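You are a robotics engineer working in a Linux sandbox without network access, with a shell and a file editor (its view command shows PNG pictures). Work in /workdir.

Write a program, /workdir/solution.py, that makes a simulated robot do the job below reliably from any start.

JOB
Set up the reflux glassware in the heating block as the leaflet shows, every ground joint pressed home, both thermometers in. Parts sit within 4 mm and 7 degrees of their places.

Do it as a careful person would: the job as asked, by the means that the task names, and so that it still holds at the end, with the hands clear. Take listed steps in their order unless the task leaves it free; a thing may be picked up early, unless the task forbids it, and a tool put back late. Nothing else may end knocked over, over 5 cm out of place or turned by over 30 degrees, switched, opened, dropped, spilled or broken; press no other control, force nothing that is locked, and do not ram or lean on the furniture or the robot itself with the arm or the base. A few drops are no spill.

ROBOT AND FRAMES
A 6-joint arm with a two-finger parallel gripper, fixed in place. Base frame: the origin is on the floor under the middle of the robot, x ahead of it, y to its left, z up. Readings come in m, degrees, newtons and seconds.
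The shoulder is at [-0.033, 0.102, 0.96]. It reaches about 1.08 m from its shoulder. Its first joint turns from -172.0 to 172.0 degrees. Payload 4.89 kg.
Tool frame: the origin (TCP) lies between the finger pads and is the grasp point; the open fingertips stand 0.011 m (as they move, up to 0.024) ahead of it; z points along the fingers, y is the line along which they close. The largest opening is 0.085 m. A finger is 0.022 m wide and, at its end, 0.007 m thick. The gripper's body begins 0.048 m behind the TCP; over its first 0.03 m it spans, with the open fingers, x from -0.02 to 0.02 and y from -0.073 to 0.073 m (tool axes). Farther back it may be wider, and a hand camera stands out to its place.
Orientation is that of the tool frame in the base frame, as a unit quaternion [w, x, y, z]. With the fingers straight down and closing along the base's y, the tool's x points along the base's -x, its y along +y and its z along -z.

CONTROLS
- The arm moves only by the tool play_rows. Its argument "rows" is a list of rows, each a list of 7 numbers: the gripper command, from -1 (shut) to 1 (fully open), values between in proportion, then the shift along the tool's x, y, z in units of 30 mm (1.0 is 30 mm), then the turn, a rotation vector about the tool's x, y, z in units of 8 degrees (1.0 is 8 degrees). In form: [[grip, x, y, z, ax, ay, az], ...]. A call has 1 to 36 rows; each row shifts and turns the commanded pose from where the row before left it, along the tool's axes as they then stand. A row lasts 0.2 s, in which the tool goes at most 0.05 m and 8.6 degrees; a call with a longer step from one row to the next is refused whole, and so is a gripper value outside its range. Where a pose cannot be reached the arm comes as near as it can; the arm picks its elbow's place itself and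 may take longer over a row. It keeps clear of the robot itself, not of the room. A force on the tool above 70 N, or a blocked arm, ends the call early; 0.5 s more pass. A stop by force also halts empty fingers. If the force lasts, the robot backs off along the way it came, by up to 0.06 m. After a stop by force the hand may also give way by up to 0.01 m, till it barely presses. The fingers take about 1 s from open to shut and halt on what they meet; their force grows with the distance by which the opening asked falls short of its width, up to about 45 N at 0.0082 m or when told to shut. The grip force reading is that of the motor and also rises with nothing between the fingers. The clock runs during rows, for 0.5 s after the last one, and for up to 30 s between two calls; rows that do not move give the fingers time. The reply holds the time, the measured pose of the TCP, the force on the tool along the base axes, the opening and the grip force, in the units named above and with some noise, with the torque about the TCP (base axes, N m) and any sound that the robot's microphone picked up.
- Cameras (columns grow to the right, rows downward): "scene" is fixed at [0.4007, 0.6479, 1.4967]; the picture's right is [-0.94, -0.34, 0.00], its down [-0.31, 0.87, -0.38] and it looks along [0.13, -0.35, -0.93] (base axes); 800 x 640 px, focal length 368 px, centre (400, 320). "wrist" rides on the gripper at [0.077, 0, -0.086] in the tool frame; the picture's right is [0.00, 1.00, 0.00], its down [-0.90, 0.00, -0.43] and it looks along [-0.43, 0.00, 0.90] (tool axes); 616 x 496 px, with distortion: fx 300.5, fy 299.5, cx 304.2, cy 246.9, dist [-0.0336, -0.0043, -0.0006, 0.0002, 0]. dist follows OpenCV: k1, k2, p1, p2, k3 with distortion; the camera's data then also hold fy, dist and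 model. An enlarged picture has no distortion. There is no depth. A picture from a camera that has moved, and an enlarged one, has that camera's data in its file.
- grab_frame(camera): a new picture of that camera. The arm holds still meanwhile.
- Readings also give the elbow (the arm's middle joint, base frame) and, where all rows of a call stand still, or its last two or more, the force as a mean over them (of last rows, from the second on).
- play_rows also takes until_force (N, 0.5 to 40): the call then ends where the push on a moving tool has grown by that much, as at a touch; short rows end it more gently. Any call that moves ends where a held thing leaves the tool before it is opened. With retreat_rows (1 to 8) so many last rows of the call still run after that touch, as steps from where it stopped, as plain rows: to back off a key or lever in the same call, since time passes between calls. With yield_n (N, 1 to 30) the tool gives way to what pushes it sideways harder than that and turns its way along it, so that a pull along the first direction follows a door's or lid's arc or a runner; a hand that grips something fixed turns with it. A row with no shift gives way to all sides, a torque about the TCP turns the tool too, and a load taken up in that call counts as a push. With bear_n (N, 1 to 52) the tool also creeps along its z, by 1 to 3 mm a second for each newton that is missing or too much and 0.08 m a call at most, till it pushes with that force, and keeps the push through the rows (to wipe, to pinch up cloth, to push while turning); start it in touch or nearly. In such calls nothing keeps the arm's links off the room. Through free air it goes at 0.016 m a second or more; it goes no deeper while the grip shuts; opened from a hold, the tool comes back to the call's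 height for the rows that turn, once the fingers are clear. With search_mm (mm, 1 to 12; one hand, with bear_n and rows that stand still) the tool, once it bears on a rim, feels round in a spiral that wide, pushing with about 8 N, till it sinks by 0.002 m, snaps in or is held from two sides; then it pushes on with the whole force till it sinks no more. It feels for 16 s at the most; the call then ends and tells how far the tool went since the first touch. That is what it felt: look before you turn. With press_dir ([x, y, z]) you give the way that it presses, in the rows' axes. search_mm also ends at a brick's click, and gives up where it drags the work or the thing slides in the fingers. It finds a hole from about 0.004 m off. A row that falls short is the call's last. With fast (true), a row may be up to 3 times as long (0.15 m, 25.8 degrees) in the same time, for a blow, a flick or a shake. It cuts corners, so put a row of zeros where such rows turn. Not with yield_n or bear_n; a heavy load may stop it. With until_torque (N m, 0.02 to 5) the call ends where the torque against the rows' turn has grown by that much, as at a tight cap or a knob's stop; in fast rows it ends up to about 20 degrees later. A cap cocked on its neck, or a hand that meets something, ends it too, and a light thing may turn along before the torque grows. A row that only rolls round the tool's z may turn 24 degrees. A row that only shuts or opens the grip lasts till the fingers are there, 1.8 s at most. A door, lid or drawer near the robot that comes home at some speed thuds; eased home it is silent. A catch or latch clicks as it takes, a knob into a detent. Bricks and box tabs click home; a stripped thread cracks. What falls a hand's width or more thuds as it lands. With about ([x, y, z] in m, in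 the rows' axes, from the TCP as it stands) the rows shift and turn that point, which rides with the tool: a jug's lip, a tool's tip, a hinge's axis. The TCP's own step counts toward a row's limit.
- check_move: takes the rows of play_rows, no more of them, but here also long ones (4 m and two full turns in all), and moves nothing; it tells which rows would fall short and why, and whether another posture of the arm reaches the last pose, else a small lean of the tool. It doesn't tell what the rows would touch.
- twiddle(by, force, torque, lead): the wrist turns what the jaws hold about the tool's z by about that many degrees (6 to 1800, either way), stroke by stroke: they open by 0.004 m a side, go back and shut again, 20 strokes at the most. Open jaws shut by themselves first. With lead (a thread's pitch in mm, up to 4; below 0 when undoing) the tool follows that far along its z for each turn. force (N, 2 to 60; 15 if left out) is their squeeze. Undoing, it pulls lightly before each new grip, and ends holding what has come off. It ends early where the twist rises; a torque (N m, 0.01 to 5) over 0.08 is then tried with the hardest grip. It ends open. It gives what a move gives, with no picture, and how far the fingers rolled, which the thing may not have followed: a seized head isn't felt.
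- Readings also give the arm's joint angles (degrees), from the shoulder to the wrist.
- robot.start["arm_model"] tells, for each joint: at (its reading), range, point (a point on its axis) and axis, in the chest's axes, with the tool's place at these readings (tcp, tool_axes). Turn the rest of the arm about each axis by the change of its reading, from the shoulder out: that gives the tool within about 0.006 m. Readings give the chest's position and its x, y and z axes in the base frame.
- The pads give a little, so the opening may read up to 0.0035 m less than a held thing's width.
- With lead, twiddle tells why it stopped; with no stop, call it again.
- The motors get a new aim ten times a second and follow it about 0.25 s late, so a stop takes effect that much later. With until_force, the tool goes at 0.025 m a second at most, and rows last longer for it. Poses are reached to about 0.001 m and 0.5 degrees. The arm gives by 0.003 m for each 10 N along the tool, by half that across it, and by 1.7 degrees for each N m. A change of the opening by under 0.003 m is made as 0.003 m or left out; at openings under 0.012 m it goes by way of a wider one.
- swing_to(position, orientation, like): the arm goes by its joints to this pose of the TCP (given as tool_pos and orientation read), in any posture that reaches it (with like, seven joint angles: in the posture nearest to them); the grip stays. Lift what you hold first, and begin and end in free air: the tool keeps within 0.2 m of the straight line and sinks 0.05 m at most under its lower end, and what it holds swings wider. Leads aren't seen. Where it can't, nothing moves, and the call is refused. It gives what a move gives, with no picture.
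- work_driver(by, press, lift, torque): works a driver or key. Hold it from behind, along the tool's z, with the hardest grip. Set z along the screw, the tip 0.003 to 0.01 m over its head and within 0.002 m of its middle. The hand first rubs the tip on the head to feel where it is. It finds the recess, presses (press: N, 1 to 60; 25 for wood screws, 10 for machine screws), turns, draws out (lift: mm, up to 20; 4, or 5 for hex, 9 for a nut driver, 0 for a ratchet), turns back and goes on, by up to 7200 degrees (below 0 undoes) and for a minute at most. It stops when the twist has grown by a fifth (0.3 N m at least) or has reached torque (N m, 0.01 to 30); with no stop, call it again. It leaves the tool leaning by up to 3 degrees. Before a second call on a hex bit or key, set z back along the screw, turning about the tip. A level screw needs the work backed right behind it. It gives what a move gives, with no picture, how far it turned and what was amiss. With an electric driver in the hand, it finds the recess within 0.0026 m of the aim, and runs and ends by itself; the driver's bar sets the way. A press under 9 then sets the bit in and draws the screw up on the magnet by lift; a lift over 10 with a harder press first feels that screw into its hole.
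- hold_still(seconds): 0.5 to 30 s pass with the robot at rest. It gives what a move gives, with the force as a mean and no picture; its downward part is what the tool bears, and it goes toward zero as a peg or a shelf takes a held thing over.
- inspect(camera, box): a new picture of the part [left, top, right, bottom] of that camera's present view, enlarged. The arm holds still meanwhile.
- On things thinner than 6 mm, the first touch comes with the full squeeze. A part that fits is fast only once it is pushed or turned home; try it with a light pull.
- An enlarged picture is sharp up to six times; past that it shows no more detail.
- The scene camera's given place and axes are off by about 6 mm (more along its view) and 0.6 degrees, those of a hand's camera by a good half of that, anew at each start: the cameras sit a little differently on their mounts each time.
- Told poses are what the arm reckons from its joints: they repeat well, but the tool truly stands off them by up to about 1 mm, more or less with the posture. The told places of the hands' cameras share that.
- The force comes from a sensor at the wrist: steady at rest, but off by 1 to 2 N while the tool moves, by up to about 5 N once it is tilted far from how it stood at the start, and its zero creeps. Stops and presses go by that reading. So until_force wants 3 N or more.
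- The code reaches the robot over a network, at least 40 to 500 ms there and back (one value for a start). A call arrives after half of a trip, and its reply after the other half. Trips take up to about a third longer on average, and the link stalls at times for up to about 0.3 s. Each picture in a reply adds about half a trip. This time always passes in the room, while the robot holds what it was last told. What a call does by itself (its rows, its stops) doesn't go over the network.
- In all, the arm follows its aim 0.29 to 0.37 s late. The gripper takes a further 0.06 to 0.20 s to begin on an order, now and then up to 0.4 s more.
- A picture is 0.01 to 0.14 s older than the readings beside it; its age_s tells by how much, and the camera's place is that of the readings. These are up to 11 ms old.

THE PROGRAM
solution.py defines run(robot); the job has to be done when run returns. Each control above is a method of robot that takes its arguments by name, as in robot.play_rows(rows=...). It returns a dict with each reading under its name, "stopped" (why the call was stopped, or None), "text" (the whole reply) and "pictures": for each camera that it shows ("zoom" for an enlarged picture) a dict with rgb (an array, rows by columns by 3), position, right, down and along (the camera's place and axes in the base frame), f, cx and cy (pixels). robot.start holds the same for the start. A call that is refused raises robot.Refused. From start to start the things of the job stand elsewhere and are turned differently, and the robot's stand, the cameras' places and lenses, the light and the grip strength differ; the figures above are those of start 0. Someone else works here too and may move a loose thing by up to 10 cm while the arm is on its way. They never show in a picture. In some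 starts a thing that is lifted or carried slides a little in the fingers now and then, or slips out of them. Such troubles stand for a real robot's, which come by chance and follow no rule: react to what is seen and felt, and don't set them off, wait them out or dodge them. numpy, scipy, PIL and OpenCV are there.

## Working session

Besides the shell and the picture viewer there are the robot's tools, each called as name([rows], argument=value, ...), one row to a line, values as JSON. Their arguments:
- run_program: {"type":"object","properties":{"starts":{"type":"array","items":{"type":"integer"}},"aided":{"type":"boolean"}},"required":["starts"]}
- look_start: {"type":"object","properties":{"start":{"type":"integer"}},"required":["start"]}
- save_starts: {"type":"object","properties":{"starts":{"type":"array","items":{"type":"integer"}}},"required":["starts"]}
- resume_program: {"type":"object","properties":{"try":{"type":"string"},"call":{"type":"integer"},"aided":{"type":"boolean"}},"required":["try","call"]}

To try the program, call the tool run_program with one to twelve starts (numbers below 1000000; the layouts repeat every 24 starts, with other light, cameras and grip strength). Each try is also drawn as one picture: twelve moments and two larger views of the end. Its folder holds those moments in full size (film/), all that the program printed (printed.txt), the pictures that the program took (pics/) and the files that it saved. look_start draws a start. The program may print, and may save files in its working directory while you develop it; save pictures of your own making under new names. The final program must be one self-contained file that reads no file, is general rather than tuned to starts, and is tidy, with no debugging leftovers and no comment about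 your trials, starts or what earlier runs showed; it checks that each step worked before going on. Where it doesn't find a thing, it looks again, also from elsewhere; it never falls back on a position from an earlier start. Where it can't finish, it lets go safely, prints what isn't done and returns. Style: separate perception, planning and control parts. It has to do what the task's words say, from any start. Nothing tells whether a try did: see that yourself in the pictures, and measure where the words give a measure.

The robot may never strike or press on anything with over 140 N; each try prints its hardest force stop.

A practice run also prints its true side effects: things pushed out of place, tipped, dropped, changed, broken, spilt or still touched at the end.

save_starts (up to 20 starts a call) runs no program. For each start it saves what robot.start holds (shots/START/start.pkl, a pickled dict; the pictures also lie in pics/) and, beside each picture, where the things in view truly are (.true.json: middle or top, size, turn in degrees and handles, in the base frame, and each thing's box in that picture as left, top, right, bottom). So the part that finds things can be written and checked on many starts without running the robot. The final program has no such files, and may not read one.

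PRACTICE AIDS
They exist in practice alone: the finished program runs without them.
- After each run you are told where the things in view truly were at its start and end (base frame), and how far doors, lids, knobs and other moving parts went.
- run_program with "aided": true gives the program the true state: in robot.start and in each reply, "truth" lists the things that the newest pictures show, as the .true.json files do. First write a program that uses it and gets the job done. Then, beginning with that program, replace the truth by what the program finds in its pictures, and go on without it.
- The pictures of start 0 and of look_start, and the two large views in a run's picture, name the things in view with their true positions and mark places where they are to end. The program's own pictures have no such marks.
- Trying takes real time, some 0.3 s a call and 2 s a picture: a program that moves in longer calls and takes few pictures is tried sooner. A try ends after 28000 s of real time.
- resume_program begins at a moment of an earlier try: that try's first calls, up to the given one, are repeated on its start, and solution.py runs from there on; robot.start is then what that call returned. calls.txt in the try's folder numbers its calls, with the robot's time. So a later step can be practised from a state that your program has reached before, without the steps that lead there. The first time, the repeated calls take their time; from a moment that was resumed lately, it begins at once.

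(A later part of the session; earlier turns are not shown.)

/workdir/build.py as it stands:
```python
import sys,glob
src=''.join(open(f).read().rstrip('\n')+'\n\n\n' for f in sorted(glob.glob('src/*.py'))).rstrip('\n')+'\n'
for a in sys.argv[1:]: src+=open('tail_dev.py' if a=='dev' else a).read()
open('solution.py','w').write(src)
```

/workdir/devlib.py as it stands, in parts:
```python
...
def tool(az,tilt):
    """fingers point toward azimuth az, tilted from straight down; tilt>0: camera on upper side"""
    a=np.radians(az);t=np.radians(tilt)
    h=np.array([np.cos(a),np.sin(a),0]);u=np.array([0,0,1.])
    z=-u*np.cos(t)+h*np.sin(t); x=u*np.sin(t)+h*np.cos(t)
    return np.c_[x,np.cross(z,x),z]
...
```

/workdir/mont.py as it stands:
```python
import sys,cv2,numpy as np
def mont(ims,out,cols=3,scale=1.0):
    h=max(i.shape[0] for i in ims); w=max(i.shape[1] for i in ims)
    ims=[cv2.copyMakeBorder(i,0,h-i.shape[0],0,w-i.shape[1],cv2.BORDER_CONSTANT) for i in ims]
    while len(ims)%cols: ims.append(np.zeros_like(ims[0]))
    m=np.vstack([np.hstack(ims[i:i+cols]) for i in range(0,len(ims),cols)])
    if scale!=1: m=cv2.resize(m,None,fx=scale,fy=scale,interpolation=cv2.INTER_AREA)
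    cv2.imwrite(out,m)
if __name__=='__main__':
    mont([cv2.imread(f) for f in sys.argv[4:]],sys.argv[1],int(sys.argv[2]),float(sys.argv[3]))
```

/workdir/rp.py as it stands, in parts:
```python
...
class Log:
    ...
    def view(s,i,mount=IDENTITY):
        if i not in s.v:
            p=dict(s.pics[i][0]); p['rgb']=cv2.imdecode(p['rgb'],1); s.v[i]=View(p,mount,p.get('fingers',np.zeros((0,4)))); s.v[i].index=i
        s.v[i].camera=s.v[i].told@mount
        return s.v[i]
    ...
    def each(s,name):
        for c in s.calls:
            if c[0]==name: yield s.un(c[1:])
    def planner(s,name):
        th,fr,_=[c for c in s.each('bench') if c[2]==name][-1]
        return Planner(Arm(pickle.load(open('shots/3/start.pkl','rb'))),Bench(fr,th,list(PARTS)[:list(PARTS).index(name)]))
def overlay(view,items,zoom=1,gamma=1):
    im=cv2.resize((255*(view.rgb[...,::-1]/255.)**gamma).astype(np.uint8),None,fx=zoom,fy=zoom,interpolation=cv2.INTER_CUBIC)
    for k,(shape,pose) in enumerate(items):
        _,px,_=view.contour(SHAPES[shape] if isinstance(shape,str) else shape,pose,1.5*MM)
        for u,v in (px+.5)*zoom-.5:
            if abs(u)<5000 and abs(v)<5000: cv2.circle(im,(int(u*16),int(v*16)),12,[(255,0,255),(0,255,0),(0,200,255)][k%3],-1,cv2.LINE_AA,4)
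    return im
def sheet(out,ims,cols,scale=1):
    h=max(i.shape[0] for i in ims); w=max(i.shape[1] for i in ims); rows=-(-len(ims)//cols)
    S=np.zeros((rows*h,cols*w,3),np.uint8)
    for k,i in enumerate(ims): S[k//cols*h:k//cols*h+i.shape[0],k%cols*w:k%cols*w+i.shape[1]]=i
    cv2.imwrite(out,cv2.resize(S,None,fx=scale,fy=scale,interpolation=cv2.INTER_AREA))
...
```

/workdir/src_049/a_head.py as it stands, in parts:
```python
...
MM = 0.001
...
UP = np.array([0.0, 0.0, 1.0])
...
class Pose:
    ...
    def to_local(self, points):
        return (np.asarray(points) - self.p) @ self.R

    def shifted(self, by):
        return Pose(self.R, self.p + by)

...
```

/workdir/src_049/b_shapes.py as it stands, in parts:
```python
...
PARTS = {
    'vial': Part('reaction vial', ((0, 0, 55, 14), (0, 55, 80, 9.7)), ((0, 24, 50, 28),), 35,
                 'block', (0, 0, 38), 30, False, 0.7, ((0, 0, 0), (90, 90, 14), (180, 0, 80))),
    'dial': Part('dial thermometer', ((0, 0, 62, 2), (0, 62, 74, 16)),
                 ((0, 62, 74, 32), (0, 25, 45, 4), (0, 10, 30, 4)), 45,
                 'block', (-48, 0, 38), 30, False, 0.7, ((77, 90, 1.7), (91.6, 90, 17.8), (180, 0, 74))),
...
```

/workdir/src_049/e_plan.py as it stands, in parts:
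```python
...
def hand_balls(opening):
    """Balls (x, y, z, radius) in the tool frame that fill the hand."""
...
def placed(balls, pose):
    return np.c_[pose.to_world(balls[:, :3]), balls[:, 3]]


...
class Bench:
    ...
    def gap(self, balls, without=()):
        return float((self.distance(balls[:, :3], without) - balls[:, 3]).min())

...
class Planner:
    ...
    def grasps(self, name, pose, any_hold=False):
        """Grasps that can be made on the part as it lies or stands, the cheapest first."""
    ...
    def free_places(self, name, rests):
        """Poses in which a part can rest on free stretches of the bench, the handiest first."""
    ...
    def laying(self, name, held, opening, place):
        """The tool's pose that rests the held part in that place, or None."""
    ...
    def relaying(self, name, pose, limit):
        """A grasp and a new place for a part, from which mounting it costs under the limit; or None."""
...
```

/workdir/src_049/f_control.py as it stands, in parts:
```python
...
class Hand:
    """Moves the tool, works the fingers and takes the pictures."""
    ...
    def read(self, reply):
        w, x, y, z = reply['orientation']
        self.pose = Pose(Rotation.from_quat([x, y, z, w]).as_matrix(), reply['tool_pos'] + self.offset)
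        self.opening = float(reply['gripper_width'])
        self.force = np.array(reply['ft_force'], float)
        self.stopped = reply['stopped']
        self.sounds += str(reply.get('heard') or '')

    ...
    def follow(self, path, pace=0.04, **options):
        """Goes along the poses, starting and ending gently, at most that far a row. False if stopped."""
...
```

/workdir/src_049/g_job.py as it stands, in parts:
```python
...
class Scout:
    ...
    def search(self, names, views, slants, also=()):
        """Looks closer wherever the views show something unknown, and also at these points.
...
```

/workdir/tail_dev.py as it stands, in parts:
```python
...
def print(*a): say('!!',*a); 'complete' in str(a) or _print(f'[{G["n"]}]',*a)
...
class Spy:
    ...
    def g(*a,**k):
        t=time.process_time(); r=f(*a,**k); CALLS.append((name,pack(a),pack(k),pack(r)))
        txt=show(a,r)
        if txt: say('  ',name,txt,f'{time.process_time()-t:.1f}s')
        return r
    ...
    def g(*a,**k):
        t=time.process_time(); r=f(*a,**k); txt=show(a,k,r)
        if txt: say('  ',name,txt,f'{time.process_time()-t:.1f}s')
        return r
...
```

```bash
cd /workdir && awk '/== head/,/== stem/' runs/049_start244/verbose.txt | grep -vE "find_on_bench|find_stack|find_in_seat" | cut -c1-190; echo; awk '/== head/,/== adapter/' runs/043_start220/verbose.txt | grep -vE "find_on_bench|find_stack|find_in_seat" | cut -c1-190; grep -h "slipped" runs/0[2-4]*/printed.txt | wc -l; grep -l "slipped" runs/0[2-4]*/printed.txt | tr '\n' ' '
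```

```text
[126 p53 ] == head offset [-0.33, 0.92, 0.03] lens [-0.01, -0.04, 0.1] clock 314 cpu 125 rss 398
[130 p55 ]    refine head 1.44  0.2s
[130 p55 ]    grasp_to_mount head cost 2.4 lean 60 open 14 1.2s
[133 p56 ]    still_there head True 1.54 0.1s
[135 p56 ]    close_on [-0.3  0.9  0. ] w 19.1 F [-0.3  1.1  1.3] 0.0s
[137 p56 ] !! Setback with the two-necked head: it slipped out of the fingers.
[142 p58 ] == head offset [-0.33, 0.92, 0.05] lens [-0.02, -0.04, 0.12] clock 355 cpu 132 rss 398
[146 p60 ]    refine head 1.52  0.3s
[146 p60 ]    grasp_to_mount head cost 2.4 lean 60 open 14 1.3s
[149 p61 ]    still_there head True 1.50 0.2s
[151 p61 ]    close_on [ 0.7 -0.3 -0.2] w 19.1 F [0.2 1.5 1.3] 0.0s
[154 p62 ]    regard_carrier head 0.66 0.76 0.2s
[156 p64 ]    find_in_hand head d [ 0.6 -0.8  0.2] [0.2 0.2 0.3] prior  post  1.9s
[161 p64 ]    move touch(4) to seat [-0.1  0.2  1.6] F [-0.6  0.4  1.6] w 19.1 0.0s
[162 p64 ]    heard snap
[163 p64 ]    move touch(17) to seat [0.8 0.6 0.4] F [-1.   0.8  0.3] w 19.1 0.0s
[176 p68 ]    close_on [ 0.3 -0.1  0.2] w 18.1 F [-0.7  0.4  0.5] 0.0s
[180 p68 ]    turn_stack -78.4 True 0.9s
[185 p70 ] == adapter offset [-0.33, 0.93, -0.01] lens [-0.02, -0.03, 0.07] clock 458 cpu 146 rss 399
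[189 p72 ]    refine adapter 1.19  0.2s
[189 p72 ]    grasp_to_mount adapter cost 4.0 lean 60 open 14 0.9s
[192 p73 ]    still_there adapter True 1.43 0.1s
[194 p73 ]    close_on [ 0.8 -0.1  0.3] w 22.1 F [-0.4  0.4  0.7] 0.0s
[196 p73 ] !!    STOPPED stopped in row 5: the held thing left the tool; the commanded pose is now the me
[197 p73 ] !! Setback with the thermometer adapter: it slipped out of the fingers.
[202 p75 ] == adapter offset [-0.33, 0.92, -0.01] lens [-0.03, -0.04, 0.08] clock 501 cpu 152 rss 399
[206 p77 ]    unknown_spots 3 0.1s
[222 p85 ]    refine adapter 1.21  0.2s
[222 p85 ]    grasp_to_mount adapter cost 7.0 lean 70 open 14 0.3s
[222 p85 ]    grasp_to_mount adapter cost 1.0 lean 38 open 14 1.1s
[222 p85 ]    relaying adapter cost 4.8 to [379.2 665.7 751. ] 1.5s
[225 p86 ]    still_there adapter True 1.37 0.1s
[227 p86 ]    close_on [-0.3 -0.1 -0.2] w 21.6 F [-0.2  0.4  1.5] 0.0s
[232 p86 ]    move touch(3) to seat [-241.    44.9 -112. ] F [0.1 0.6 1.2] w 21.6 0.0s
[239 p88 ]    refine adapter 1.24  0.2s
[239 p88 ]    grasp_to_mount adapter cost 1.5 lean 60 open 14 0.9s
[242 p89 ]    still_there adapter True 1.41 0.1s
[244 p89 ]    close_on [-0.4  0.1  0.7] w 21.2 F [0.  0.4 1.1] 0.0s
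[246 p89 ] !!    STOPPED stopped in row 6: the held thing left the tool; the commanded pose is now the me
[247 p89 ] !! Setback with the thermometer adapter: it slipped out of the fingers.
[252 p91 ] == adapter offset [-0.34, 0.91, -0.02] lens [-0.02, -0.03, 0.08] clock 618 cpu 172 rss 422
[254 p92 ]    unknown_spots 2 0.1s
[266 p98 ]    refine adapter 1.23  0.2s
[266 p98 ]    grasp_to_mount adapter cost 0.4 lean 38 open 14 1.6s
[269 p99 ]    still_there adapter True 1.32 0.1s
[271 p99 ]    close_on [-0.4  0.  -0.2] w 21.2 F [0.6 1.2 1.1] 0.0s
[274 p100]    regard_carrier adapter 0.66 0.68 0.3s
[276 p102]    find_in_hand adapter d [-0.2 -0.4 -0.6] [-0.2 -0.   0.1] prior  post  0.6s
[281 p102]    move touch(4) to seat [-0.1 -0.6  1.4] F [-0.3  0.4 -0.2] w 21.2 0.0s
[282 p102]    heard snap
[283 p102]    move touch(17) to seat [0.3 0.5 0.2] F [-1.8  0.2 -0.2] w 21.2 0.0s
[292 p106] == stem offset [-0.33, 0.92, -0.03] lens [-0.02, -0.01, 0.07] clock 700 cpu 187 rss 422

[264 p107] == head clock 638 cpu 193 rss 468
[268 p109]    refine head 1.24  0.2s
[268 p109]    grasp_to_mount head cost 2.4 lean 60 open 14 1.3s
[271 p110]    still_there head True 1.38 0.1s
[273 p110]    close_on [ 0.5 -0.3  0.2] w 19.2 F [ 0.1 -0.8  0.9] 0.0s
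[275 p110] !!    heard thud
[275 p110] !!    STOPPED stopped in row 6: the held thing left the tool; the commanded pose is now the me
[276 p110] !! Setback with the two-necked head: it slipped out of the fingers.
[281 p112] == head clock 678 cpu 200 rss 468
[283 p113]    unknown_spots 1 0.1s
[291 p117]    refine head 1.25  0.2s
[291 p117]    grasp_to_mount head cost 1.2 lean 45 open 14 0.8s
[294 p118]    still_there head True 1.29 0.1s
[296 p118]    close_on [ 0.3 -0.2 -0.5] w 19.2 F [-0.7 -0.5 -0.3] 0.0s
[299 p119]    regard_carrier head 0.60 0.62 0.2s
[301 p121]    find_in_hand head d [-0.6 -0.2  0.4] [-0.1 -0.1  0.1] prior  post  2.1s
[306 p121]    move touch(4) to seat [-0.7 -0.4  1.3] F [-0.7  1.7  0.2] w 19.2 0.0s
[308 p121]    move touch(17) to seat [0.4 0.6 1.4] F [-0.8  2.   2. ] w 19.2 0.0s
[320 p125]    move touch(4)  F [0.  0.1 0.8] w 0.0 0.0s
[321 p125]    heard snap
[321 p125]    move touch(25)  F [ 0.  -0.6  3.6] w 0.0 0.0s
[322 p125]    press_from_above head 0.7s
[333 p129]    close_on [-0.4  0.1 -0.7] w 18.1 F [ 0.5 -0.4  0. ] 0.0s
[336 p129]    turn_stack -56.7 True 0.7s
[341 p131] == adapter clock 814 cpu 221 rss 468
20
runs/022_start10/printed.txt runs/022_start7/printed.txt runs/029_start51/printed.txt runs/029_start52/printed.txt runs/029_start54/printed.txt runs/029_start74/printed.txt runs/030_start51/printed.txt runs/033_start98/printed.txt runs/043_start220/printed.txt runs/049_start244/printed.txt 
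```

```bash
cd /workdir && cat > e37.py <<'EOF'
import glob,re,collections
c=collections.Counter(); s=collections.defaultdict(list)
for f in sorted(glob.glob('runs/0[3-9]*/verbose.txt')):
    if int(f[5:8])<31: continue
    key=None
    for l in open(f):
        m=re.search(r'grasp_to_mount (\w+) cost \S+ lean (\d+)',l)
        if m: key=(m[1],int(m[2])//10*10)
        if 'relaying' in l and 'None' not in l: key=(key[0] if key else '?','relay')
        if 'still_there' in l and 'True' in l: c[key]+=1
        if 'slipped' in l: s[key].append(f[5:-12])
for k in sorted(c,key=str): print(k,c[k],s.get(k,''),end=' | ')
EOF
python e37.py; echo; grep -B3 slipped runs/033_start98/verbose.txt | cut -c1-160
```

```text
('adapter', 'relay') 5  | ('adapter', 30) 21 ['033_start98'] | ('adapter', 40) 2  | ('adapter', 50) 6  | ('adapter', 60) 6 ['049_start244', '049_start244'] | ('adapter', 70) 6  | ('adapter', 80) 1  | ('condenser', 0) 25  | ('condenser', 10) 6  | ('dial', 'relay') 12  | ('dial', 20) 2  | ('dial', 30) 19  | ('dial', 40) 18  | ('dial', 50) 2  | ('dial', 60) 3  | ('dial', 70) 2  | ('head', 'relay') 10  | ('head', 30) 11  | ('head', 40) 16  | ('head', 50) 2  | ('head', 60) 7 ['043_start220', '049_start244'] | ('stem', 0) 26  | ('stem', 10) 5  | ('tube', 'relay') 2  | ('tube', 30) 14  | ('tube', 40) 3  | ('tube', 50) 4  | ('tube', 60) 2  | ('tube', 70) 7  | ('vial', 0) 38  | 
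[182 p66 ]    still_there adapter True 1.36 0.1s
[184 p66 ]    close_on [ 0.3 -0.1  0.2] w 22.1 F [-0.6 -0.2  1. ] 0.0s
[186 p66 ] !!    STOPPED stopped in row 8: the held thing left the tool; the commanded pose is now the me
[187 p66 ] !! Setback with the thermometer adapter: it slipped out of the fingers.
```

run_program(starts=[246,247,248,249,250,251])

```text
start 246: the program ran to its end; ended at 894 s after 353 calls; force stops 0; side effects: none; picture: runs/050_start246/film.png
truly, at the start (base frame, m): heating block middle [0.639, 0.394, 0.759], turned 173.0 degrees; reaction vial middle [0.474, 0.574, 0.78], turned 112.0 degrees; stem thermometer middle [0.815, 0.219, 0.831], turned -46.0 degrees; dial thermometer middle [0.958, 0.299, 0.75], turned -167.0 degrees; two-necked head middle [0.69, 0.605, 0.749], turned 106.0 degrees; thermometer adapter middle [0.615, 0.707, 0.751], turned -83.0 degrees; air condenser middle [0.496, 0.657, 0.811], turned -35.0 degrees; drying tube middle [0.443, 0.479, 0.75], turned -21.0 degrees; glassware stand middle [0.541, 0.626, 0.757], turned -35.0 degrees
truly, at the end (base frame, m): heating block middle [0.639, 0.394, 0.759], turned 173.0 degrees; reaction vial middle [0.638, 0.394, 0.788], turned -131.0 degrees; stem thermometer middle [0.634, 0.394, 0.862], turned 129.0 degrees; dial thermometer middle [0.685, 0.388, 0.785], turned -89.0 degrees; two-necked head middle [0.614, 0.396, 0.849], turned 174.0 degrees; thermometer adapter middle [0.634, 0.394, 0.885], turned -81.0 degrees; air condenser middle [0.59, 0.399, 0.927], turned 138.0 degrees; drying tube middle [0.587, 0.399, 1.003], turned -177.0 degrees
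[353] snaps 4 END mounted 7 clock 894 cpu 204 rss 498

start 247: the program ran to its end; ended at 750 s after 298 calls; force stops 0; side effects: none; picture: runs/050_start247/film.png
truly, at the start (base frame, m): heating block middle [0.732, 0.527, 0.759], turned 97.0 degrees; reaction vial middle [0.627, 0.628, 0.78], turned 24.0 degrees; stem thermometer middle [0.871, 0.313, 0.831], turned -66.0 degrees; dial thermometer middle [0.679, 0.323, 0.75], turned -44.0 degrees; two-necked head middle [0.659, 0.395, 0.749], turned -51.0 degrees; thermometer adapter middle [0.549, 0.607, 0.751], turned 112.0 degrees; air condenser middle [0.467, 0.738, 0.811], turned -41.0 degrees; drying tube middle [0.502, 0.574, 0.75], turned -61.0 degrees
truly, at the end (base frame, m): heating block middle [0.732, 0.527, 0.759], turned 97.0 degrees; reaction vial middle [0.732, 0.528, 0.788], turned -114.0 degrees; stem thermometer middle [0.73, 0.53, 0.862], turned -149.0 degrees; dial thermometer middle [0.738, 0.478, 0.785], turned 168.0 degrees; two-necked head middle [0.728, 0.551, 0.849], turned 96.0 degrees; thermometer adapter middle [0.73, 0.531, 0.885], turned -174.0 degrees; air condenser middle [0.725, 0.574, 0.927], turned 24.0 degrees; drying tube middle [0.724, 0.577, 1.004], turned -172.0 degrees
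[298] snaps 4 END mounted 7 clock 750 cpu 183 rss 498

start 248: the program ran to its end; ended at 781 s after 331 calls; force stops 0; side effects: none; picture: runs/050_start248/film.png
truly, at the start (base frame, m): heating block middle [0.51, 0.455, 0.759], turned -11.0 degrees; reaction vial middle [0.389, 0.539, 0.78], turned 164.0 degrees; stem thermometer middle [0.825, 0.267, 0.831], turned -30.0 degrees; dial thermometer middle [0.791, 0.49, 0.757], turned 170.0 degrees; two-necked head middle [0.597, 0.283, 0.749], turned -126.0 degrees; thermometer adapter middle [0.567, 0.551, 0.751], turned -126.0 degrees; air condenser middle [0.533, 0.747, 0.811], turned -61.0 degrees; drying tube middle [0.578, 0.37, 0.75], turned -29.0 degrees
truly, at the end (base frame, m): heating block middle [0.51, 0.455, 0.759], turned -11.0 degrees; reaction vial middle [0.511, 0.455, 0.788], turned -54.0 degrees; stem thermometer middle [0.513, 0.455, 0.862], turned -6.0 degrees; dial thermometer middle [0.461, 0.463, 0.785], turned 31.0 degrees; two-necked head middle [0.533, 0.451, 0.849], turned -12.0 degrees; thermometer adapter middle [0.513, 0.455, 0.885], turned -168.0 degrees; air condenser middle [0.555, 0.446, 0.927], turned -72.0 degrees; drying tube middle [0.557, 0.447, 1.004], turned 83.0 degrees
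[331] snaps 4 END mounted 7 clock 781 cpu 255 rss 508

start 249: the program ran to its end; ended at 813 s after 327 calls; force stops 0; side effects: none; picture: runs/050_start249/film.png
truly, at the start (base frame, m): heating block middle [0.564, 0.602, 0.759], turned 163.0 degrees; reaction vial middle [0.58, 0.737, 0.78], turned -98.0 degrees; stem thermometer middle [0.703, 0.423, 0.831], turned -6.0 degrees; dial thermometer middle [0.794, 0.437, 0.757], turned 178.0 degrees; two-necked head middle [0.728, 0.359, 0.749], turned 76.0 degrees; thermometer adapter middle [0.685, 0.655, 0.751], turned 161.0 degrees; air condenser middle [0.363, 0.75, 0.811], turned -39.0 degrees; drying tube middle [0.285, 0.811, 0.75], turned -76.0 degrees
truly, at the end (base frame, m): heating block middle [0.564, 0.602, 0.759], turned 163.0 degrees; reaction vial middle [0.563, 0.602, 0.788], turned 3.0 degrees; stem thermometer middle [0.562, 0.602, 0.862], turned 159.0 degrees; dial thermometer middle [0.609, 0.589, 0.785], turned -123.0 degrees; two-necked head middle [0.542, 0.609, 0.849], turned 163.0 degrees; thermometer adapter middle [0.561, 0.603, 0.885], turned -92.0 degrees; air condenser middle [0.519, 0.615, 0.927], turned 120.0 degrees; drying tube middle [0.518, 0.616, 1.004], turned -106.0 degrees; glassware stand middle [0.406, 0.715, 0.757], turned -39.0 degrees
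[327] snaps 4 END mounted 7 clock 813 cpu 224 rss 519

start 250: the program ran to its end; ended at 861 s after 357 calls; force stops 0; side effects: none; picture: runs/050_start250/film.png
truly, at the start (base frame, m): heating block middle [0.558, 0.432, 0.759], turned 45.0 degrees; reaction vial middle [0.67, 0.63, 0.78], turned 85.0 degrees; stem thermometer middle [0.822, 0.387, 0.831], turned -48.0 degrees; dial thermometer middle [0.664, 0.527, 0.75], turned 29.0 degrees; two-necked head middle [0.776, 0.298, 0.749], turned 146.0 degrees; thermometer adapter middle [0.734, 0.593, 0.751], turned 150.0 degrees; air condenser middle [0.459, 0.674, 0.811], turned -34.0 degrees; drying tube middle [0.451, 0.53, 0.75], turned 27.0 degrees; glassware stand middle [0.504, 0.642, 0.757], turned -34.0 degrees
truly, at the end (base frame, m): heating block middle [0.558, 0.431, 0.759], turned 45.0 degrees; reaction vial middle [0.558, 0.432, 0.788], turned 130.0 degrees; stem thermometer middle [0.56, 0.434, 0.862], turned -1.0 degrees; dial thermometer middle [0.523, 0.398, 0.785], turned 156.0 degrees; two-necked head middle [0.575, 0.448, 0.849], turned 44.0 degrees; thermometer adapter middle [0.56, 0.434, 0.885], turned -174.0 degrees; air condenser middle [0.592, 0.464, 0.927], turned 19.0 degrees; drying tube middle [0.593, 0.465, 1.004], turned 112.0 degrees
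[291] Setback with the drying tube: it has been moved.
[357] snaps 4 END mounted 7 clock 860 cpu 218 rss 502

start 251: the program ran to its end; ended at 753 s after 303 calls; force stops 0; side effects: none; picture: runs/050_start251/film.png
truly, at the start (base frame, m): heating block middle [0.553, 0.439, 0.759], turned 115.0 degrees; reaction vial middle [0.598, 0.735, 0.78], turned -98.0 degrees; stem thermometer middle [0.95, 0.289, 0.831], turned -43.0 degrees; dial thermometer middle [0.724, 0.347, 0.757], turned -162.0 degrees; two-necked head middle [0.587, 0.327, 0.749], turned -31.0 degrees; thermometer adapter middle [0.813, 0.411, 0.751], turned -13.0 degrees; air condenser middle [0.455, 0.688, 0.811], turned -61.0 degrees; drying tube middle [0.678, 0.48, 0.75], turned 3.0 degrees; glassware stand middle [0.482, 0.641, 0.757], turned -61.0 degrees
truly, at the end (base frame, m): heating block middle [0.553, 0.439, 0.759], turned 115.0 degrees; reaction vial middle [0.553, 0.44, 0.788], turned 80.0 degrees; stem thermometer middle [0.552, 0.442, 0.862], turned 69.0 degrees; dial thermometer middle [0.575, 0.395, 0.785], turned 176.0 degrees; two-necked head middle [0.542, 0.461, 0.849], turned 116.0 degrees; thermometer adapter middle [0.551, 0.443, 0.885], turned -25.0 degrees; air condenser middle [0.532, 0.482, 0.927], turned 49.0 degrees; drying tube middle [0.531, 0.485, 1.004], turned -116.0 degrees
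[303] snaps 4 END mounted 7 clock 753 cpu 185 rss 494
```

```bash
cd /workdir && grep -E "grasp_to_mount (head|adapter|tube) cost [0-4]\.. lean 6" runs/0[2-9]*/verbose.txt | sed -E 's/runs.//; s/.verbose.txt:\[[^]]*\] *grasp_to_mount//; s/open.*//' | tr '\n' ';'
```

```text
021_start4 head cost 2.4 lean 60 ;021_start4 adapter cost 4.0 lean 60 ;022_start10 tube cost 1.5 lean 60 ;022_start11 adapter cost 1.5 lean 60 ;022_start11 tube cost 2.2 lean 60 ;023_start10 adapter cost 4.1 lean 60 ;024_start28 head cost 2.4 lean 60 ;024_start28 adapter cost 4.0 lean 60 ;024_start35 adapter cost 1.5 lean 60 ;024_start35 tube cost 2.2 lean 60 ;029_start52 head cost 2.4 lean 60 ;029_start52 head cost 2.4 lean 60 ;029_start52 adapter cost 4.0 lean 60 ;032_start12 adapter cost 3.8 lean 60 ;032_start160 head cost 2.6 lean 60 ;034_start100 head cost 2.4 lean 60 ;034_start100 adapter cost 4.0 lean 60 ;036_start107 adapter cost 1.5 lean 60 ;036_start107 tube cost 2.2 lean 60 ;041_start46 adapter cost 1.5 lean 60 ;043_start217 head cost 2.0 lean 60 ;043_start217 head cost 2.0 lean 60 ;043_start220 head cost 2.4 lean 60 ;043_start220 adapter cost 4.0 lean 60 ;049_start244 head cost 2.4 lean 60 ;049_start244 head cost 2.4 lean 60 ;049_start244 adapter cost 4.0 lean 60 ;049_start244 adapter cost 1.5 lean 60 ;049_start245 tube cost 2.6 lean 60 ;050_start246 head cost 2.0 lean 60 ;050_start248 adapter cost 2.1 lean 60 ;050_start250 head cost 2.1 lean 60 ;050_start251 adapter cost 1.5 lean 60 ;050_start251 tube cost 2.1 lean 60 ;
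```

run_program(starts=[252,253,254,255,256,257])

```text
start 252: the program ran to its end; ended at 768 s after 317 calls; force stops 0; side effects: none; picture: runs/051_start252/film.png
truly, at the start (base frame, m): heating block middle [0.534, 0.453, 0.759], turned 75.0 degrees; reaction vial middle [0.427, 0.498, 0.78], turned 5.0 degrees; stem thermometer middle [0.732, 0.242, 0.831], turned -31.0 degrees; dial thermometer middle [0.789, 0.442, 0.757], turned -157.0 degrees; two-necked head middle [0.849, 0.235, 0.749], turned 125.0 degrees; thermometer adapter middle [0.588, 0.356, 0.751], turned 81.0 degrees; air condenser middle [0.284, 0.657, 0.811], turned -70.0 degrees; drying tube middle [0.486, 0.657, 0.75], turned 45.0 degrees; glassware stand middle [0.714, 0.254, 0.765], turned -31.0 degrees
truly, at the end (base frame, m): heating block middle [0.534, 0.453, 0.759], turned 75.0 degrees; reaction vial middle [0.535, 0.453, 0.788], turned -131.0 degrees; stem thermometer middle [0.535, 0.455, 0.862], turned 43.0 degrees; dial thermometer middle [0.523, 0.407, 0.785], turned 120.0 degrees; two-necked head middle [0.541, 0.475, 0.849], turned 73.0 degrees; thermometer adapter middle [0.535, 0.456, 0.885], turned 163.0 degrees; air condenser middle [0.548, 0.497, 0.927], turned 1.0 degrees; drying tube middle [0.549, 0.499, 1.004], turned -166.0 degrees
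[317] snaps 4 END mounted 7 clock 768 cpu 202 rss 493

start 253: the program ran to its end; ended at 846 s after 341 calls; force stops 0; side effects: none; picture: runs/051_start253/film.png
truly, at the start (base frame, m): heating block middle [0.639, 0.488, 0.759], turned 51.0 degrees; reaction vial middle [0.749, 0.568, 0.78], turned 103.0 degrees; stem thermometer middle [0.885, 0.374, 0.831], turned -80.0 degrees; dial thermometer middle [0.977, 0.175, 0.75], turned 166.0 degrees; two-necked head middle [0.542, 0.385, 0.749], turned 6.0 degrees; thermometer adapter middle [0.781, 0.509, 0.751], turned 174.0 degrees; air condenser middle [0.43, 0.675, 0.811], turned -82.0 degrees; drying tube middle [0.417, 0.431, 0.75], turned -141.0 degrees
truly, at the end (base frame, m): heating block middle [0.639, 0.488, 0.759], turned 51.0 degrees; reaction vial middle [0.639, 0.489, 0.788], turned 50.0 degrees; stem thermometer middle [0.64, 0.491, 0.862], turned -37.0 degrees; dial thermometer middle [0.609, 0.452, 0.785], turned 130.0 degrees; two-necked head middle [0.653, 0.507, 0.849], turned 52.0 degrees; thermometer adapter middle [0.64, 0.491, 0.885], turned 159.0 degrees; air condenser middle [0.666, 0.525, 0.927], turned -15.0 degrees; drying tube middle [0.667, 0.528, 1.004], turned -120.0 degrees
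[341] snaps 4 END mounted 7 clock 846 cpu 203 rss 490

start 254: the program ran to its end; ended at 812 s after 333 calls; force stops 0; side effects: none; picture: runs/051_start254/film.png
truly, at the start (base frame, m): heating block middle [0.605, 0.417, 0.759], turned -15.0 degrees; reaction vial middle [0.705, 0.296, 0.78], turned 113.0 degrees; stem thermometer middle [0.843, 0.322, 0.831], turned -46.0 degrees; dial thermometer middle [0.825, 0.197, 0.757], turned 110.0 degrees; two-necked head middle [0.833, 0.506, 0.749], turned 170.0 degrees; thermometer adapter middle [0.582, 0.548, 0.751], turned 29.0 degrees; air condenser middle [0.449, 0.675, 0.811], turned -15.0 degrees; drying tube middle [0.459, 0.506, 0.75], turned 154.0 degrees; glassware stand middle [0.502, 0.661, 0.757], turned -15.0 degrees
truly, at the end (base frame, m): heating block middle [0.605, 0.417, 0.759], turned -15.0 degrees; reaction vial middle [0.605, 0.417, 0.788], turned 112.0 degrees; stem thermometer middle [0.608, 0.416, 0.862], turned -66.0 degrees; dial thermometer middle [0.559, 0.43, 0.785], turned 82.0 degrees; two-necked head middle [0.628, 0.411, 0.849], turned -15.0 degrees; thermometer adapter middle [0.609, 0.416, 0.885], turned 176.0 degrees; air condenser middle [0.651, 0.405, 0.927], turned -30.0 degrees; drying tube middle [0.653, 0.404, 1.004], turned 106.0 degrees
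[333] snaps 4 END mounted 7 clock 812 cpu 200 rss 497

start 255: the program ran to its end; ended at 1474 s after 488 calls; force stops 0; side effects: none; picture: runs/051_start255/film.png
truly, at the start (base frame, m): heating block middle [0.695, 0.513, 0.759], turned 170.0 degrees; reaction vial middle [0.621, 0.428, 0.78], turned -142.0 degrees; stem thermometer middle [0.779, 0.261, 0.831], turned -60.0 degrees; dial thermometer middle [0.847, 0.204, 0.75], turned 170.0 degrees; two-necked head middle [0.622, 0.596, 0.749], turned 37.0 degrees; thermometer adapter middle [0.529, 0.56, 0.751], turned 148.0 degrees; air condenser middle [0.432, 0.734, 0.811], turned -22.0 degrees; drying tube middle [0.406, 0.566, 0.75], turned 117.0 degrees; glassware stand middle [0.483, 0.714, 0.757], turned -22.0 degrees
truly, at the end (base frame, m): heating block middle [0.695, 0.513, 0.759], turned 170.0 degrees; reaction vial middle [0.696, 0.513, 0.788], turned -140.0 degrees; stem thermometer middle [0.779, 0.261, 0.831], turned -60.0 degrees; dial thermometer middle [0.835, 0.339, 0.777], turned -68.0 degrees; two-necked head middle [0.622, 0.596, 0.749], turned 37.0 degrees; thermometer adapter middle [0.529, 0.56, 0.751], turned 148.0 degrees; air condenser middle [0.432, 0.734, 0.811], turned -22.0 degrees; drying tube middle [0.406, 0.566, 0.75], turned 117.0 degrees; glassware stand middle [0.77, 0.28, 0.765], turned -60.0 degrees
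[95]    heard thud
[95]    STOPPED stopped in row 18: the held thing left the tool; the commanded pose is now the m
[96] Setback with the dial thermometer: it slipped out of the fingers.
[116] Setback with the dial thermometer: the fingers met something on their way in.
[125] Setback with the dial thermometer: it cannot be gripped as it lies.
[193] Setback with the dial thermometer: it cannot be gripped as it lies.
[206] Setback with the dial thermometer: the fingers met something on their way in.
[215] Setback with the dial thermometer: it cannot be gripped as it lies.
[295] Setback with the dial thermometer: the fingers met something on their way in.
[304] Setback with the dial thermometer: it cannot be gripped as it lies.
[312] Setback with the dial thermometer: it cannot be gripped as it lies.
[384] Setback with the dial thermometer: it cannot be gripped as it lies.
[392] Setback with the dial thermometer: it cannot be gripped as it lies.
[400] Setback with the dial thermometer: it cannot be gripped as it lies.
[470] Setback with the dial thermometer: it cannot be gripped as it lies.
[478] Setback with the dial thermometer: it cannot be gripped as it lies.
[486] Setback with the dial thermometer: it cannot be gripped as it lies.
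[488] Not done: the dial thermometer is not mounted; the two-necked head is not mounted; the thermometer adapter is not mounted; the stem thermometer is not mounted; the air condenser is not mounted; the drying tube is not mounted.
[488] snaps 0 END mounted 1 clock 1474 cpu 539 rss 575

start 256: the program ran to its end; ended at 703 s after 289 calls; force stops 0; side effects: none; picture: runs/051_start256/film.png
truly, at the start (base frame, m): heating block middle [0.603, 0.435, 0.759], turned 129.0 degrees; reaction vial middle [0.467, 0.506, 0.78], turned -102.0 degrees; stem thermometer middle [0.797, 0.314, 0.831], turned -37.0 degrees; dial thermometer middle [0.933, 0.428, 0.75], turned -48.0 degrees; two-necked head middle [0.661, 0.624, 0.749], turned 66.0 degrees; thermometer adapter middle [0.549, 0.739, 0.751], turned 140.0 degrees; air condenser middle [0.417, 0.738, 0.811], turned -44.0 degrees; drying tube middle [0.507, 0.599, 0.75], turned -27.0 degrees
truly, at the end (base frame, m): heating block middle [0.603, 0.435, 0.759], turned 129.0 degrees; reaction vial middle [0.603, 0.436, 0.788], turned 140.0 degrees; stem thermometer middle [0.601, 0.438, 0.862], turned 104.0 degrees; dial thermometer middle [0.633, 0.396, 0.785], turned -165.0 degrees; two-necked head middle [0.588, 0.454, 0.849], turned 129.0 degrees; thermometer adapter middle [0.6, 0.439, 0.885], turned -142.0 degrees; air condenser middle [0.573, 0.473, 0.927], turned 84.0 degrees; drying tube middle [0.57, 0.476, 1.003], turned -130.0 degrees
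[289] snaps 4 END mounted 7 clock 703 cpu 188 rss 507

start 257: the program ran to its end; ended at 689 s after 282 calls; force stops 0; side effects: none; picture: runs/051_start257/film.png
truly, at the start (base frame, m): heating block middle [0.596, 0.444, 0.759], turned 9.0 degrees; reaction vial middle [0.574, 0.718, 0.78], turned -43.0 degrees; stem thermometer middle [0.855, 0.311, 0.831], turned -32.0 degrees; dial thermometer middle [0.685, 0.279, 0.75], turned 127.0 degrees; two-necked head middle [0.628, 0.597, 0.749], turned -141.0 degrees; thermometer adapter middle [0.357, 0.615, 0.751], turned 81.0 degrees; air condenser middle [0.41, 0.751, 0.811], turned -47.0 degrees; drying tube middle [0.41, 0.655, 0.75], turned -63.0 degrees; glassware stand middle [0.447, 0.711, 0.757], turned -47.0 degrees
truly, at the end (base frame, m): heating block middle [0.596, 0.444, 0.759], turned 9.0 degrees; reaction vial middle [0.597, 0.444, 0.788], turned 51.0 degrees; stem thermometer middle [0.599, 0.444, 0.862], turned -24.0 degrees; dial thermometer middle [0.549, 0.437, 0.785], turned 87.0 degrees; two-necked head middle [0.619, 0.447, 0.849], turned 11.0 degrees; thermometer adapter middle [0.599, 0.443, 0.885], turned 83.0 degrees; air condenser middle [0.642, 0.451, 0.927], turned 111.0 degrees; drying tube middle [0.644, 0.451, 1.004], turned 179.0 degrees
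[282] snaps 4 END mounted 7 clock 688 cpu 182 rss 490
```

```bash
cd /workdir && awk '/== dial/,0' runs/051_start255/verbose.txt | grep -vE "find_stack|find_in_seat|find_in_rack|find_on_bench (head|adapter|tube)" | cut -c1-170 | head -70
cat > e38.py <<'EOF'
exec(open('rp.py').read())
L=Log('051_start255'); R=[(a,r) for a,k,r in L.each('refine') if a[1]=='dial']
ims=[]
for a,r in R[:3]:
    print(r[0],r[1].p/MM,r[1].axis)
    ims+=[overlay(v,[('dial',r[1])]) for v in a[0]]
sheet('o.png',ims,3,0.6)
EOF
python e38.py
```

```text
[ 84 p37 ] == dial offset [0.78, -0.85, 0.05] lens [0.01, -0.09, 0.25] clock 229 cpu 85 rss 366
[ 86 p38 ]    find_on_bench dial 0.85 0.69 0.42 0.38  0.5s
[ 88 p39 ]    refine dial 0.80  0.2s
[ 88 p39 ]    refine dial 0.58  0.1s
[ 88 p39 ]    grasp_to_mount dial None 0.2s
[ 88 p39 ]    grasp_to_mount dial cost 1.5 lean 32 open 14 1.7s
[ 88 p39 ]    relaying dial cost 5.9 to [267.  750.3 741.1] 3.1s
[ 91 p40 ]    still_there dial True 1.06 0.2s
[ 93 p40 ]    close_on [ 0.1 -0.4  0.1] w 4.0 F [ 0.6 -0.1  0.9] 0.0s
[ 95 p40 ] !!    heard thud
[ 95 p40 ] !!    STOPPED stopped in row 18: the held thing left the tool; the commanded pose is now the m
[ 96 p40 ] !! Setback with the dial thermometer: it slipped out of the fingers.
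[101 p42 ] == dial offset [0.79, -0.86, 0.02] lens [0.0, -0.08, 0.22] clock 275 cpu 94 rss 373
[103 p43 ]    unknown_spots 1 0.1s
[107 p45 ]    find_on_bench dial 1.18 0.45 0.43 0.31  1.6s
[109 p46 ]    find_on_bench dial 1.27 0.40 0.33 0.23  0.6s
[111 p47 ]    refine dial 1.12  0.2s
[111 p47 ]    grasp_to_mount dial None 2.5s
[111 p47 ]    grasp_to_mount dial cost 1.0 lean 40 open 14 2.4s
[111 p47 ]    relaying dial cost 2.1 to [227.3 737.  757.2] 8.5s
[114 p48 ]    still_there dial True 1.07 0.1s
[115 p48 ]    move touch(5)  F [-0.4  0.   1.4] w 46.4 0.0s
[116 p48 ] !! Setback with the dial thermometer: the fingers met something on their way in.
[121 p50 ] == dial offset [0.8, -0.85, -0.01] lens [-0.01, -0.07, 0.17] clock 333 cpu 115 rss 388
[123 p51 ]    find_on_bench dial 1.28 0.46 0.29 0.21  0.6s
[125 p52 ]    refine dial 1.16  0.2s
[125 p52 ]    grasp_to_mount dial None 2.2s
[125 p52 ]    relaying dial None 8.5s
[125 p52 ] !! Setback with the dial thermometer: it cannot be gripped as it lies.
[147 p63 ]    find_block_and_leaflet ['leaflet', 'block'] 11.9s
[154 p66 ]    calibrate [ 0.7 -0.6 -3.8] [-0.1  0.  -0.2] z 0.7391  0.94 0.88 0.94 0.7s
[154 p66 ]    find_racks {'short rack': array([483.7, 712.8, 739.1]), 'long rack': array([770.6, 279.9, 739.1])} 8.2s
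[171 p74 ]    calibrate [ 1.3 -0.1 -4.4] [-0.1 -0.2 -0.1] z 0.7398  0.87 0.95 0.88 0.92 0.90 0.91 1.3s
[171 p74 ]    unknown_spots 7 0.2s
[185 p81 ]    find_on_bench dial 1.30 0.48 0.48 0.48  7.9s
[189 p83 ] == dial offset [0.78, -0.88, -0.02] lens [-0.0, -0.08, 0.16] clock 560 cpu 202 rss 478
[191 p84 ]    find_on_bench dial 1.32 0.46 0.25 0.24  0.6s
[193 p85 ]    refine dial 1.29  0.2s
[193 p85 ]    grasp_to_mount dial None 2.6s
[193 p85 ]    relaying dial None 10.4s
[193 p85 ] !! Setback with the dial thermometer: it cannot be gripped as it lies.
[197 p87 ] == dial offset [0.79, -0.88, -0.05] lens [-0.01, -0.07, 0.13] clock 592 cpu 219 rss 478
[199 p88 ]    find_on_bench dial 1.28 0.47 0.32 0.28  0.6s
[201 p89 ]    refine dial 1.14  0.2s
[201 p89 ]    grasp_to_mount dial None 2.4s
[201 p89 ]    grasp_to_mount dial cost 1.1 lean 40 open 14 2.6s
[201 p89 ]    relaying dial cost 2.7 to [225.8 738.4 757.6] 8.7s
[204 p90 ]    still_there dial True 1.16 0.1s
[205 p90 ]    move touch(5)  F [0.8 0.4 0.9] w 46.0 0.0s
[206 p90 ] !! Setback with the dial thermometer: the fingers met something on their way in.
[211 p92 ] == dial offset [0.79, -0.88, -0.05] lens [-0.01, -0.06, 0.13] clock 638 cpu 236 rss 478
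[213 p93 ]    find_on_bench dial 1.31 0.43 0.26 0.23  0.6s
[215 p94 ]    refine dial 1.29  0.2s
[215 p94 ]    grasp_to_mount dial None 2.4s
[215 p94 ]    relaying dial None 8.0s
[215 p94 ] !! Setback with the dial thermometer: it cannot be gripped as it lies.
[237 p105]    find_block_and_leaflet ['leaflet', 'block'] 14.0s
[243 p108]    calibrate [ 0.2 -0.2 -4.7] [-0.   0.1 -0. ] z 0.7400  0.94 0.89 0.94 0.8s
[243 p108]    find_racks {'short rack': array([483.8, 712.6, 740. ]), 'long rack': array([770.6, 279.5, 740. ])} 9.4s
[260 p116]    calibrate [ 0.2  0.2 -4.1] [ 0.   0.1 -0.2] z 0.7396  0.88 0.95 0.88 0.92 0.90 0.91 1.4s
[260 p116]    unknown_spots 11 0.2s
[282 p127]    find_on_bench dial 1.28 0.50 0.45 0.44  10.0s
[286 p129] == dial offset [0.79, -0.87, -0.07] lens [-0.01, -0.06, 0.11] clock 868 cpu 330 rss 494
[288 p130]    find_on_bench dial 1.32 0.44 0.31 0.25  0.5s
[290 p131]    refine dial 1.28  0.1s
[290 p131]    grasp_to_mount dial None 1.8s
[290 p131]    grasp_to_mount dial cost 1.1 lean 40 open 14 1.9s
[290 p131]    relaying dial cost 2.9 to [227.3 737.  757.4] 6.6s
[293 p132]    still_there dial True 1.07 0.1s
[294 p132]    move touch(5)  F [ 2.  -1.2  2.6] w 46.4 0.0s
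0.7991720036544041 [839.82 167.28 741.13] [0.2  0.95 0.22]
0.5788705157305742 [840.66 163.12 750.73] [0.18 0.98 0.07]
1.1218951617590147 [836.08 338.34 813.37] [-0. -0. -1.]
```

View /workdir/o.png

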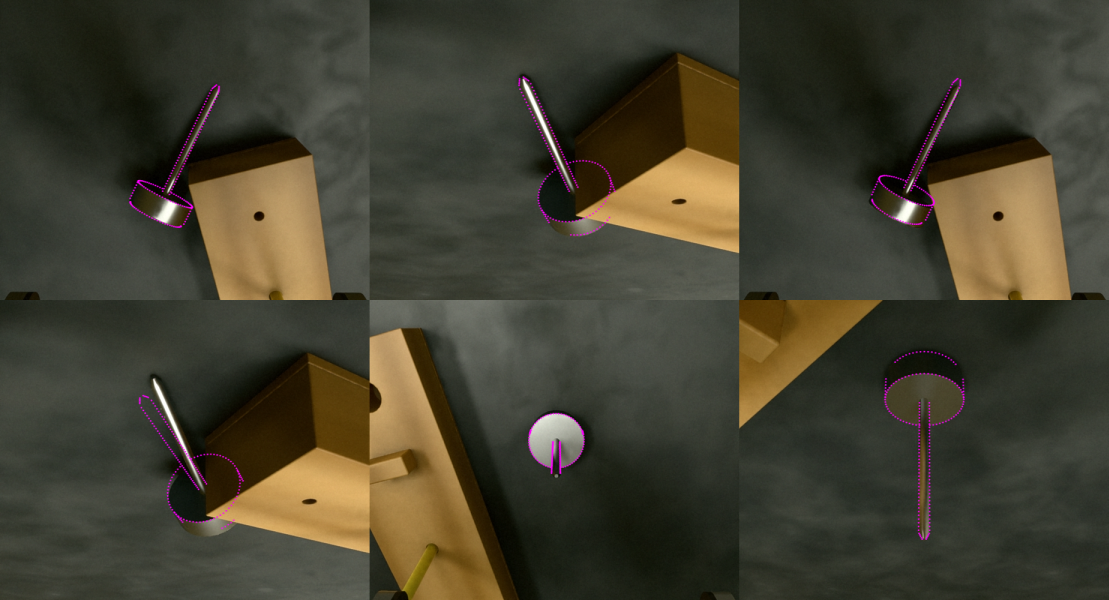

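```bash
cd /workdir && cat > e39.py <<'EOF'
exec(open('rp.py').read())
def show(P,name,g):
    body=placed(hand_balls(g.opening),g.tool)
    return f'cost {g.cost:.1f} w {g.width/MM:.0f} tool z {g.tool.axis} tip in tool {g.part.p/MM} axis {g.part.axis} gap {P.bench.gap(body,("dial",))/MM:.1f} entry {g.entry/MM}'
L=Log('051_start255'); P=L.planner('dial'); P.bench.mounted=['vial']
pose=[r for a,k,r in L.each('refine') if a[1]=='dial'][2][1]; P.bench.things['dial']=pose
t=time.time(); G=P.grasps('dial',pose,True); print(len(G),time.time()-t)
place=next(P.free_places('dial',PARTS['dial'].rests[1:2]))
ok=[i for i,g in enumerate(G) if P.laying('dial',g.part,g.opening,place)]
print(len(ok),ok[:40],time.time()-t)
for i in ok[:12]: print(i,show(P,'dial',G[i]))
r=P.relaying('dial',pose,6); print(show(P,'dial',r[0]))
EOF
python e39.py; ls runs/051_start255/film | head -20; grep -n -i "hand_balls\|silhou" e*.py dev*.py | head
```

```text
228 4.332730293273926
0 [] 4.618177175521851
cost 2.1 w 32 tool z [-0.   -0.42 -0.91] tip in tool [-31.14   0.   -56.17] axis [ 0.42 -0.    0.91] gap 13.3 entry [ 0.  0. 35.]
00_0s.png
01_55s.png
02_94s.png
03_175s.png
04_222s.png
05_314s.png
06_404s.png
07_588s.png
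08_746s.png
09_1076s.png
10_1286s.png
11_1474s.png
e1.py:139: ("placed(hand_balls(self.opening), (CAMERA","placed(balls, (CAMERA"))
e2.py:9:        balls = hand_balls(opening)
e2.py:16:        balls = hand_balls(opening)
e2.py:19:        part, balls = PARTS[name], hand_balls(opening)
e26.py:9:    body=placed(hand_balls(g.opening),g.tool)
e39.py:3:    body=placed(hand_balls(g.opening),g.tool)
e7.py:6:        if clearance(placed(hand_balls(width + 2 * MM), tool)) < 0:
exp1.py:15:        go(pre,hand_balls(g.opening)); say('pre',pre)
exp1.py:21:        balls=np.vstack([hand_balls(g.width),placed(part_balls(name),held)])
exp2.py:33:        go(pre,hand_balls(g.opening))
```

```bash
cd /workdir && sed -n '112,117p;203,207p;292,296p' runs/051_start255/calls.txt; python - <<'EOF'
from PIL import Image
import glob
a=Image.open('runs/051_start255/film/05_314s.png'); print(a.size)
exec(open('rp.py').read())
L=Log('051_start255')
sheet('o.png',[cv2.resize(cv2.imread('runs/051_start255/film/05_314s.png'),None,fx=.8,fy=.8)]+[overlay(L.view(i),[],1,0.6) for i in (47,89)],3)
EOF
```

```text
112 314.3 s play_rows
113 319.1 s play_rows
114 319.2 s inspect
115 321.3 s play_rows
116 323.1 s play_rows
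117 327.3 s play_rows
203 623.9 s play_rows
204 624.0 s inspect
205 626.2 s play_rows
206 627.9 s play_rows
207 631.1 s play_rows
292 892.3 s play_rows
293 892.3 s inspect
294 894.5 s play_rows
295 896.3 s play_rows
296 900.4 s play_rows
(640, 400)
```

View /workdir/o.png

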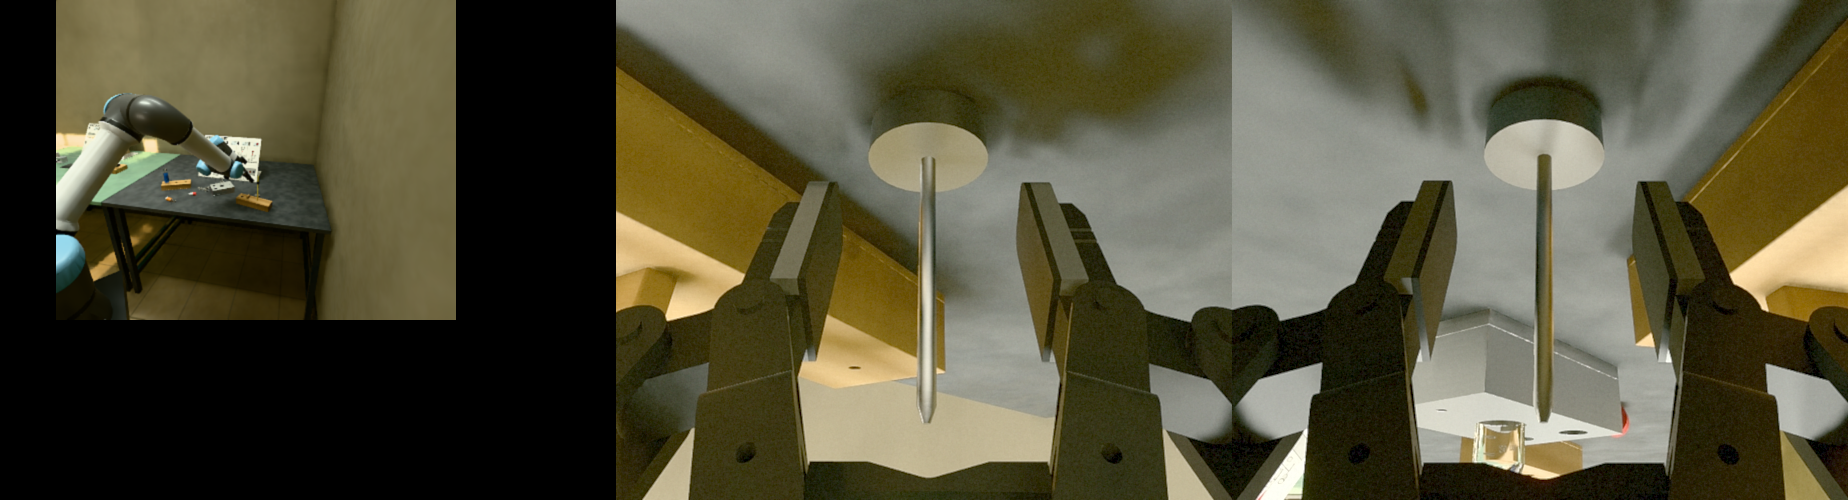

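```bash
cd /workdir && cat > probe1.py <<'EOF'

def run(robot):
    np.set_printoptions(precision=1, suppress=True)
    r = robot.play_rows(rows=[[2*0.046/0.085-1,0,0,0,0,0,0]])
    start = dict(r); start['pictures'] = robot.grab_frame(camera='wrist')['pictures']
    robot.start = start
    hand = Hand(robot); hand.command = 2*0.046/0.085-1
    p0 = hand.pose
    tip = np.array([836.08, 338.34, 813.37]) * MM
    print('tool', p0.p/MM, p0.axis*100, 'tip in tool', p0.to_local(tip)/MM)
    free = hand.follow([hand.aim.shifted(-UP*0.035)], 0.003, until_force=4)
    print(free, (hand.pose.p-p0.p)/MM, 'tip in tool', hand.pose.to_local(tip)/MM, hand.force, hand.stopped)
    robot.grab_frame(camera='wrist')
    robot.inspect(camera='scene', box=[200,150,400,310])
EOF
python build.py probe1.py
```

```text
(no output)
```

resume_program(try="051_start255", call=114)

```text
start 255: the program ran to its end; ended at 323 s after 5 calls; force stops 0; side effects: none; picture: runs/052_start255/film.png
truly, at the start (base frame, m): heating block middle [0.695, 0.513, 0.759], turned 170.0 degrees; reaction vial middle [0.621, 0.428, 0.78], turned -142.0 degrees; stem thermometer middle [0.779, 0.261, 0.831], turned -60.0 degrees; dial thermometer middle [0.847, 0.204, 0.75], turned 170.0 degrees; two-necked head middle [0.622, 0.596, 0.749], turned 37.0 degrees; thermometer adapter middle [0.529, 0.56, 0.751], turned 148.0 degrees; air condenser middle [0.432, 0.734, 0.811], turned -22.0 degrees; drying tube middle [0.406, 0.566, 0.75], turned 117.0 degrees; glassware stand middle [0.483, 0.714, 0.757], turned -22.0 degrees
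truly, at the end (base frame, m): heating block middle [0.695, 0.513, 0.759], turned 170.0 degrees; reaction vial middle [0.696, 0.513, 0.788], turned -140.0 degrees; stem thermometer middle [0.779, 0.261, 0.831], turned -60.0 degrees; dial thermometer middle [0.835, 0.339, 0.777], turned -68.0 degrees; two-necked head middle [0.622, 0.596, 0.749], turned 37.0 degrees; thermometer adapter middle [0.529, 0.56, 0.751], turned 148.0 degrees; air condenser middle [0.432, 0.734, 0.811], turned -22.0 degrees; drying tube middle [0.406, 0.566, 0.75], turned 117.0 degrees; glassware stand middle [0.77, 0.28, 0.765], turned -60.0 degrees; leaflet middle [0.867, 0.716, 0.873], turned -47.0 degrees
tool [836.3 342.1 784.3] [ -0.1 -42.4 -90.6] tip in tool [-15.7  -0.3 -24.7]
False [  0.1   0.  -20.1] tip in tool [-24.3  -0.4 -42.9] [-0.8 -0.4  1.5] stopped in row 11: the force on the tool changed by as much as was asked; the commanded pose now lies on the row's line, as far along as the tool got
```

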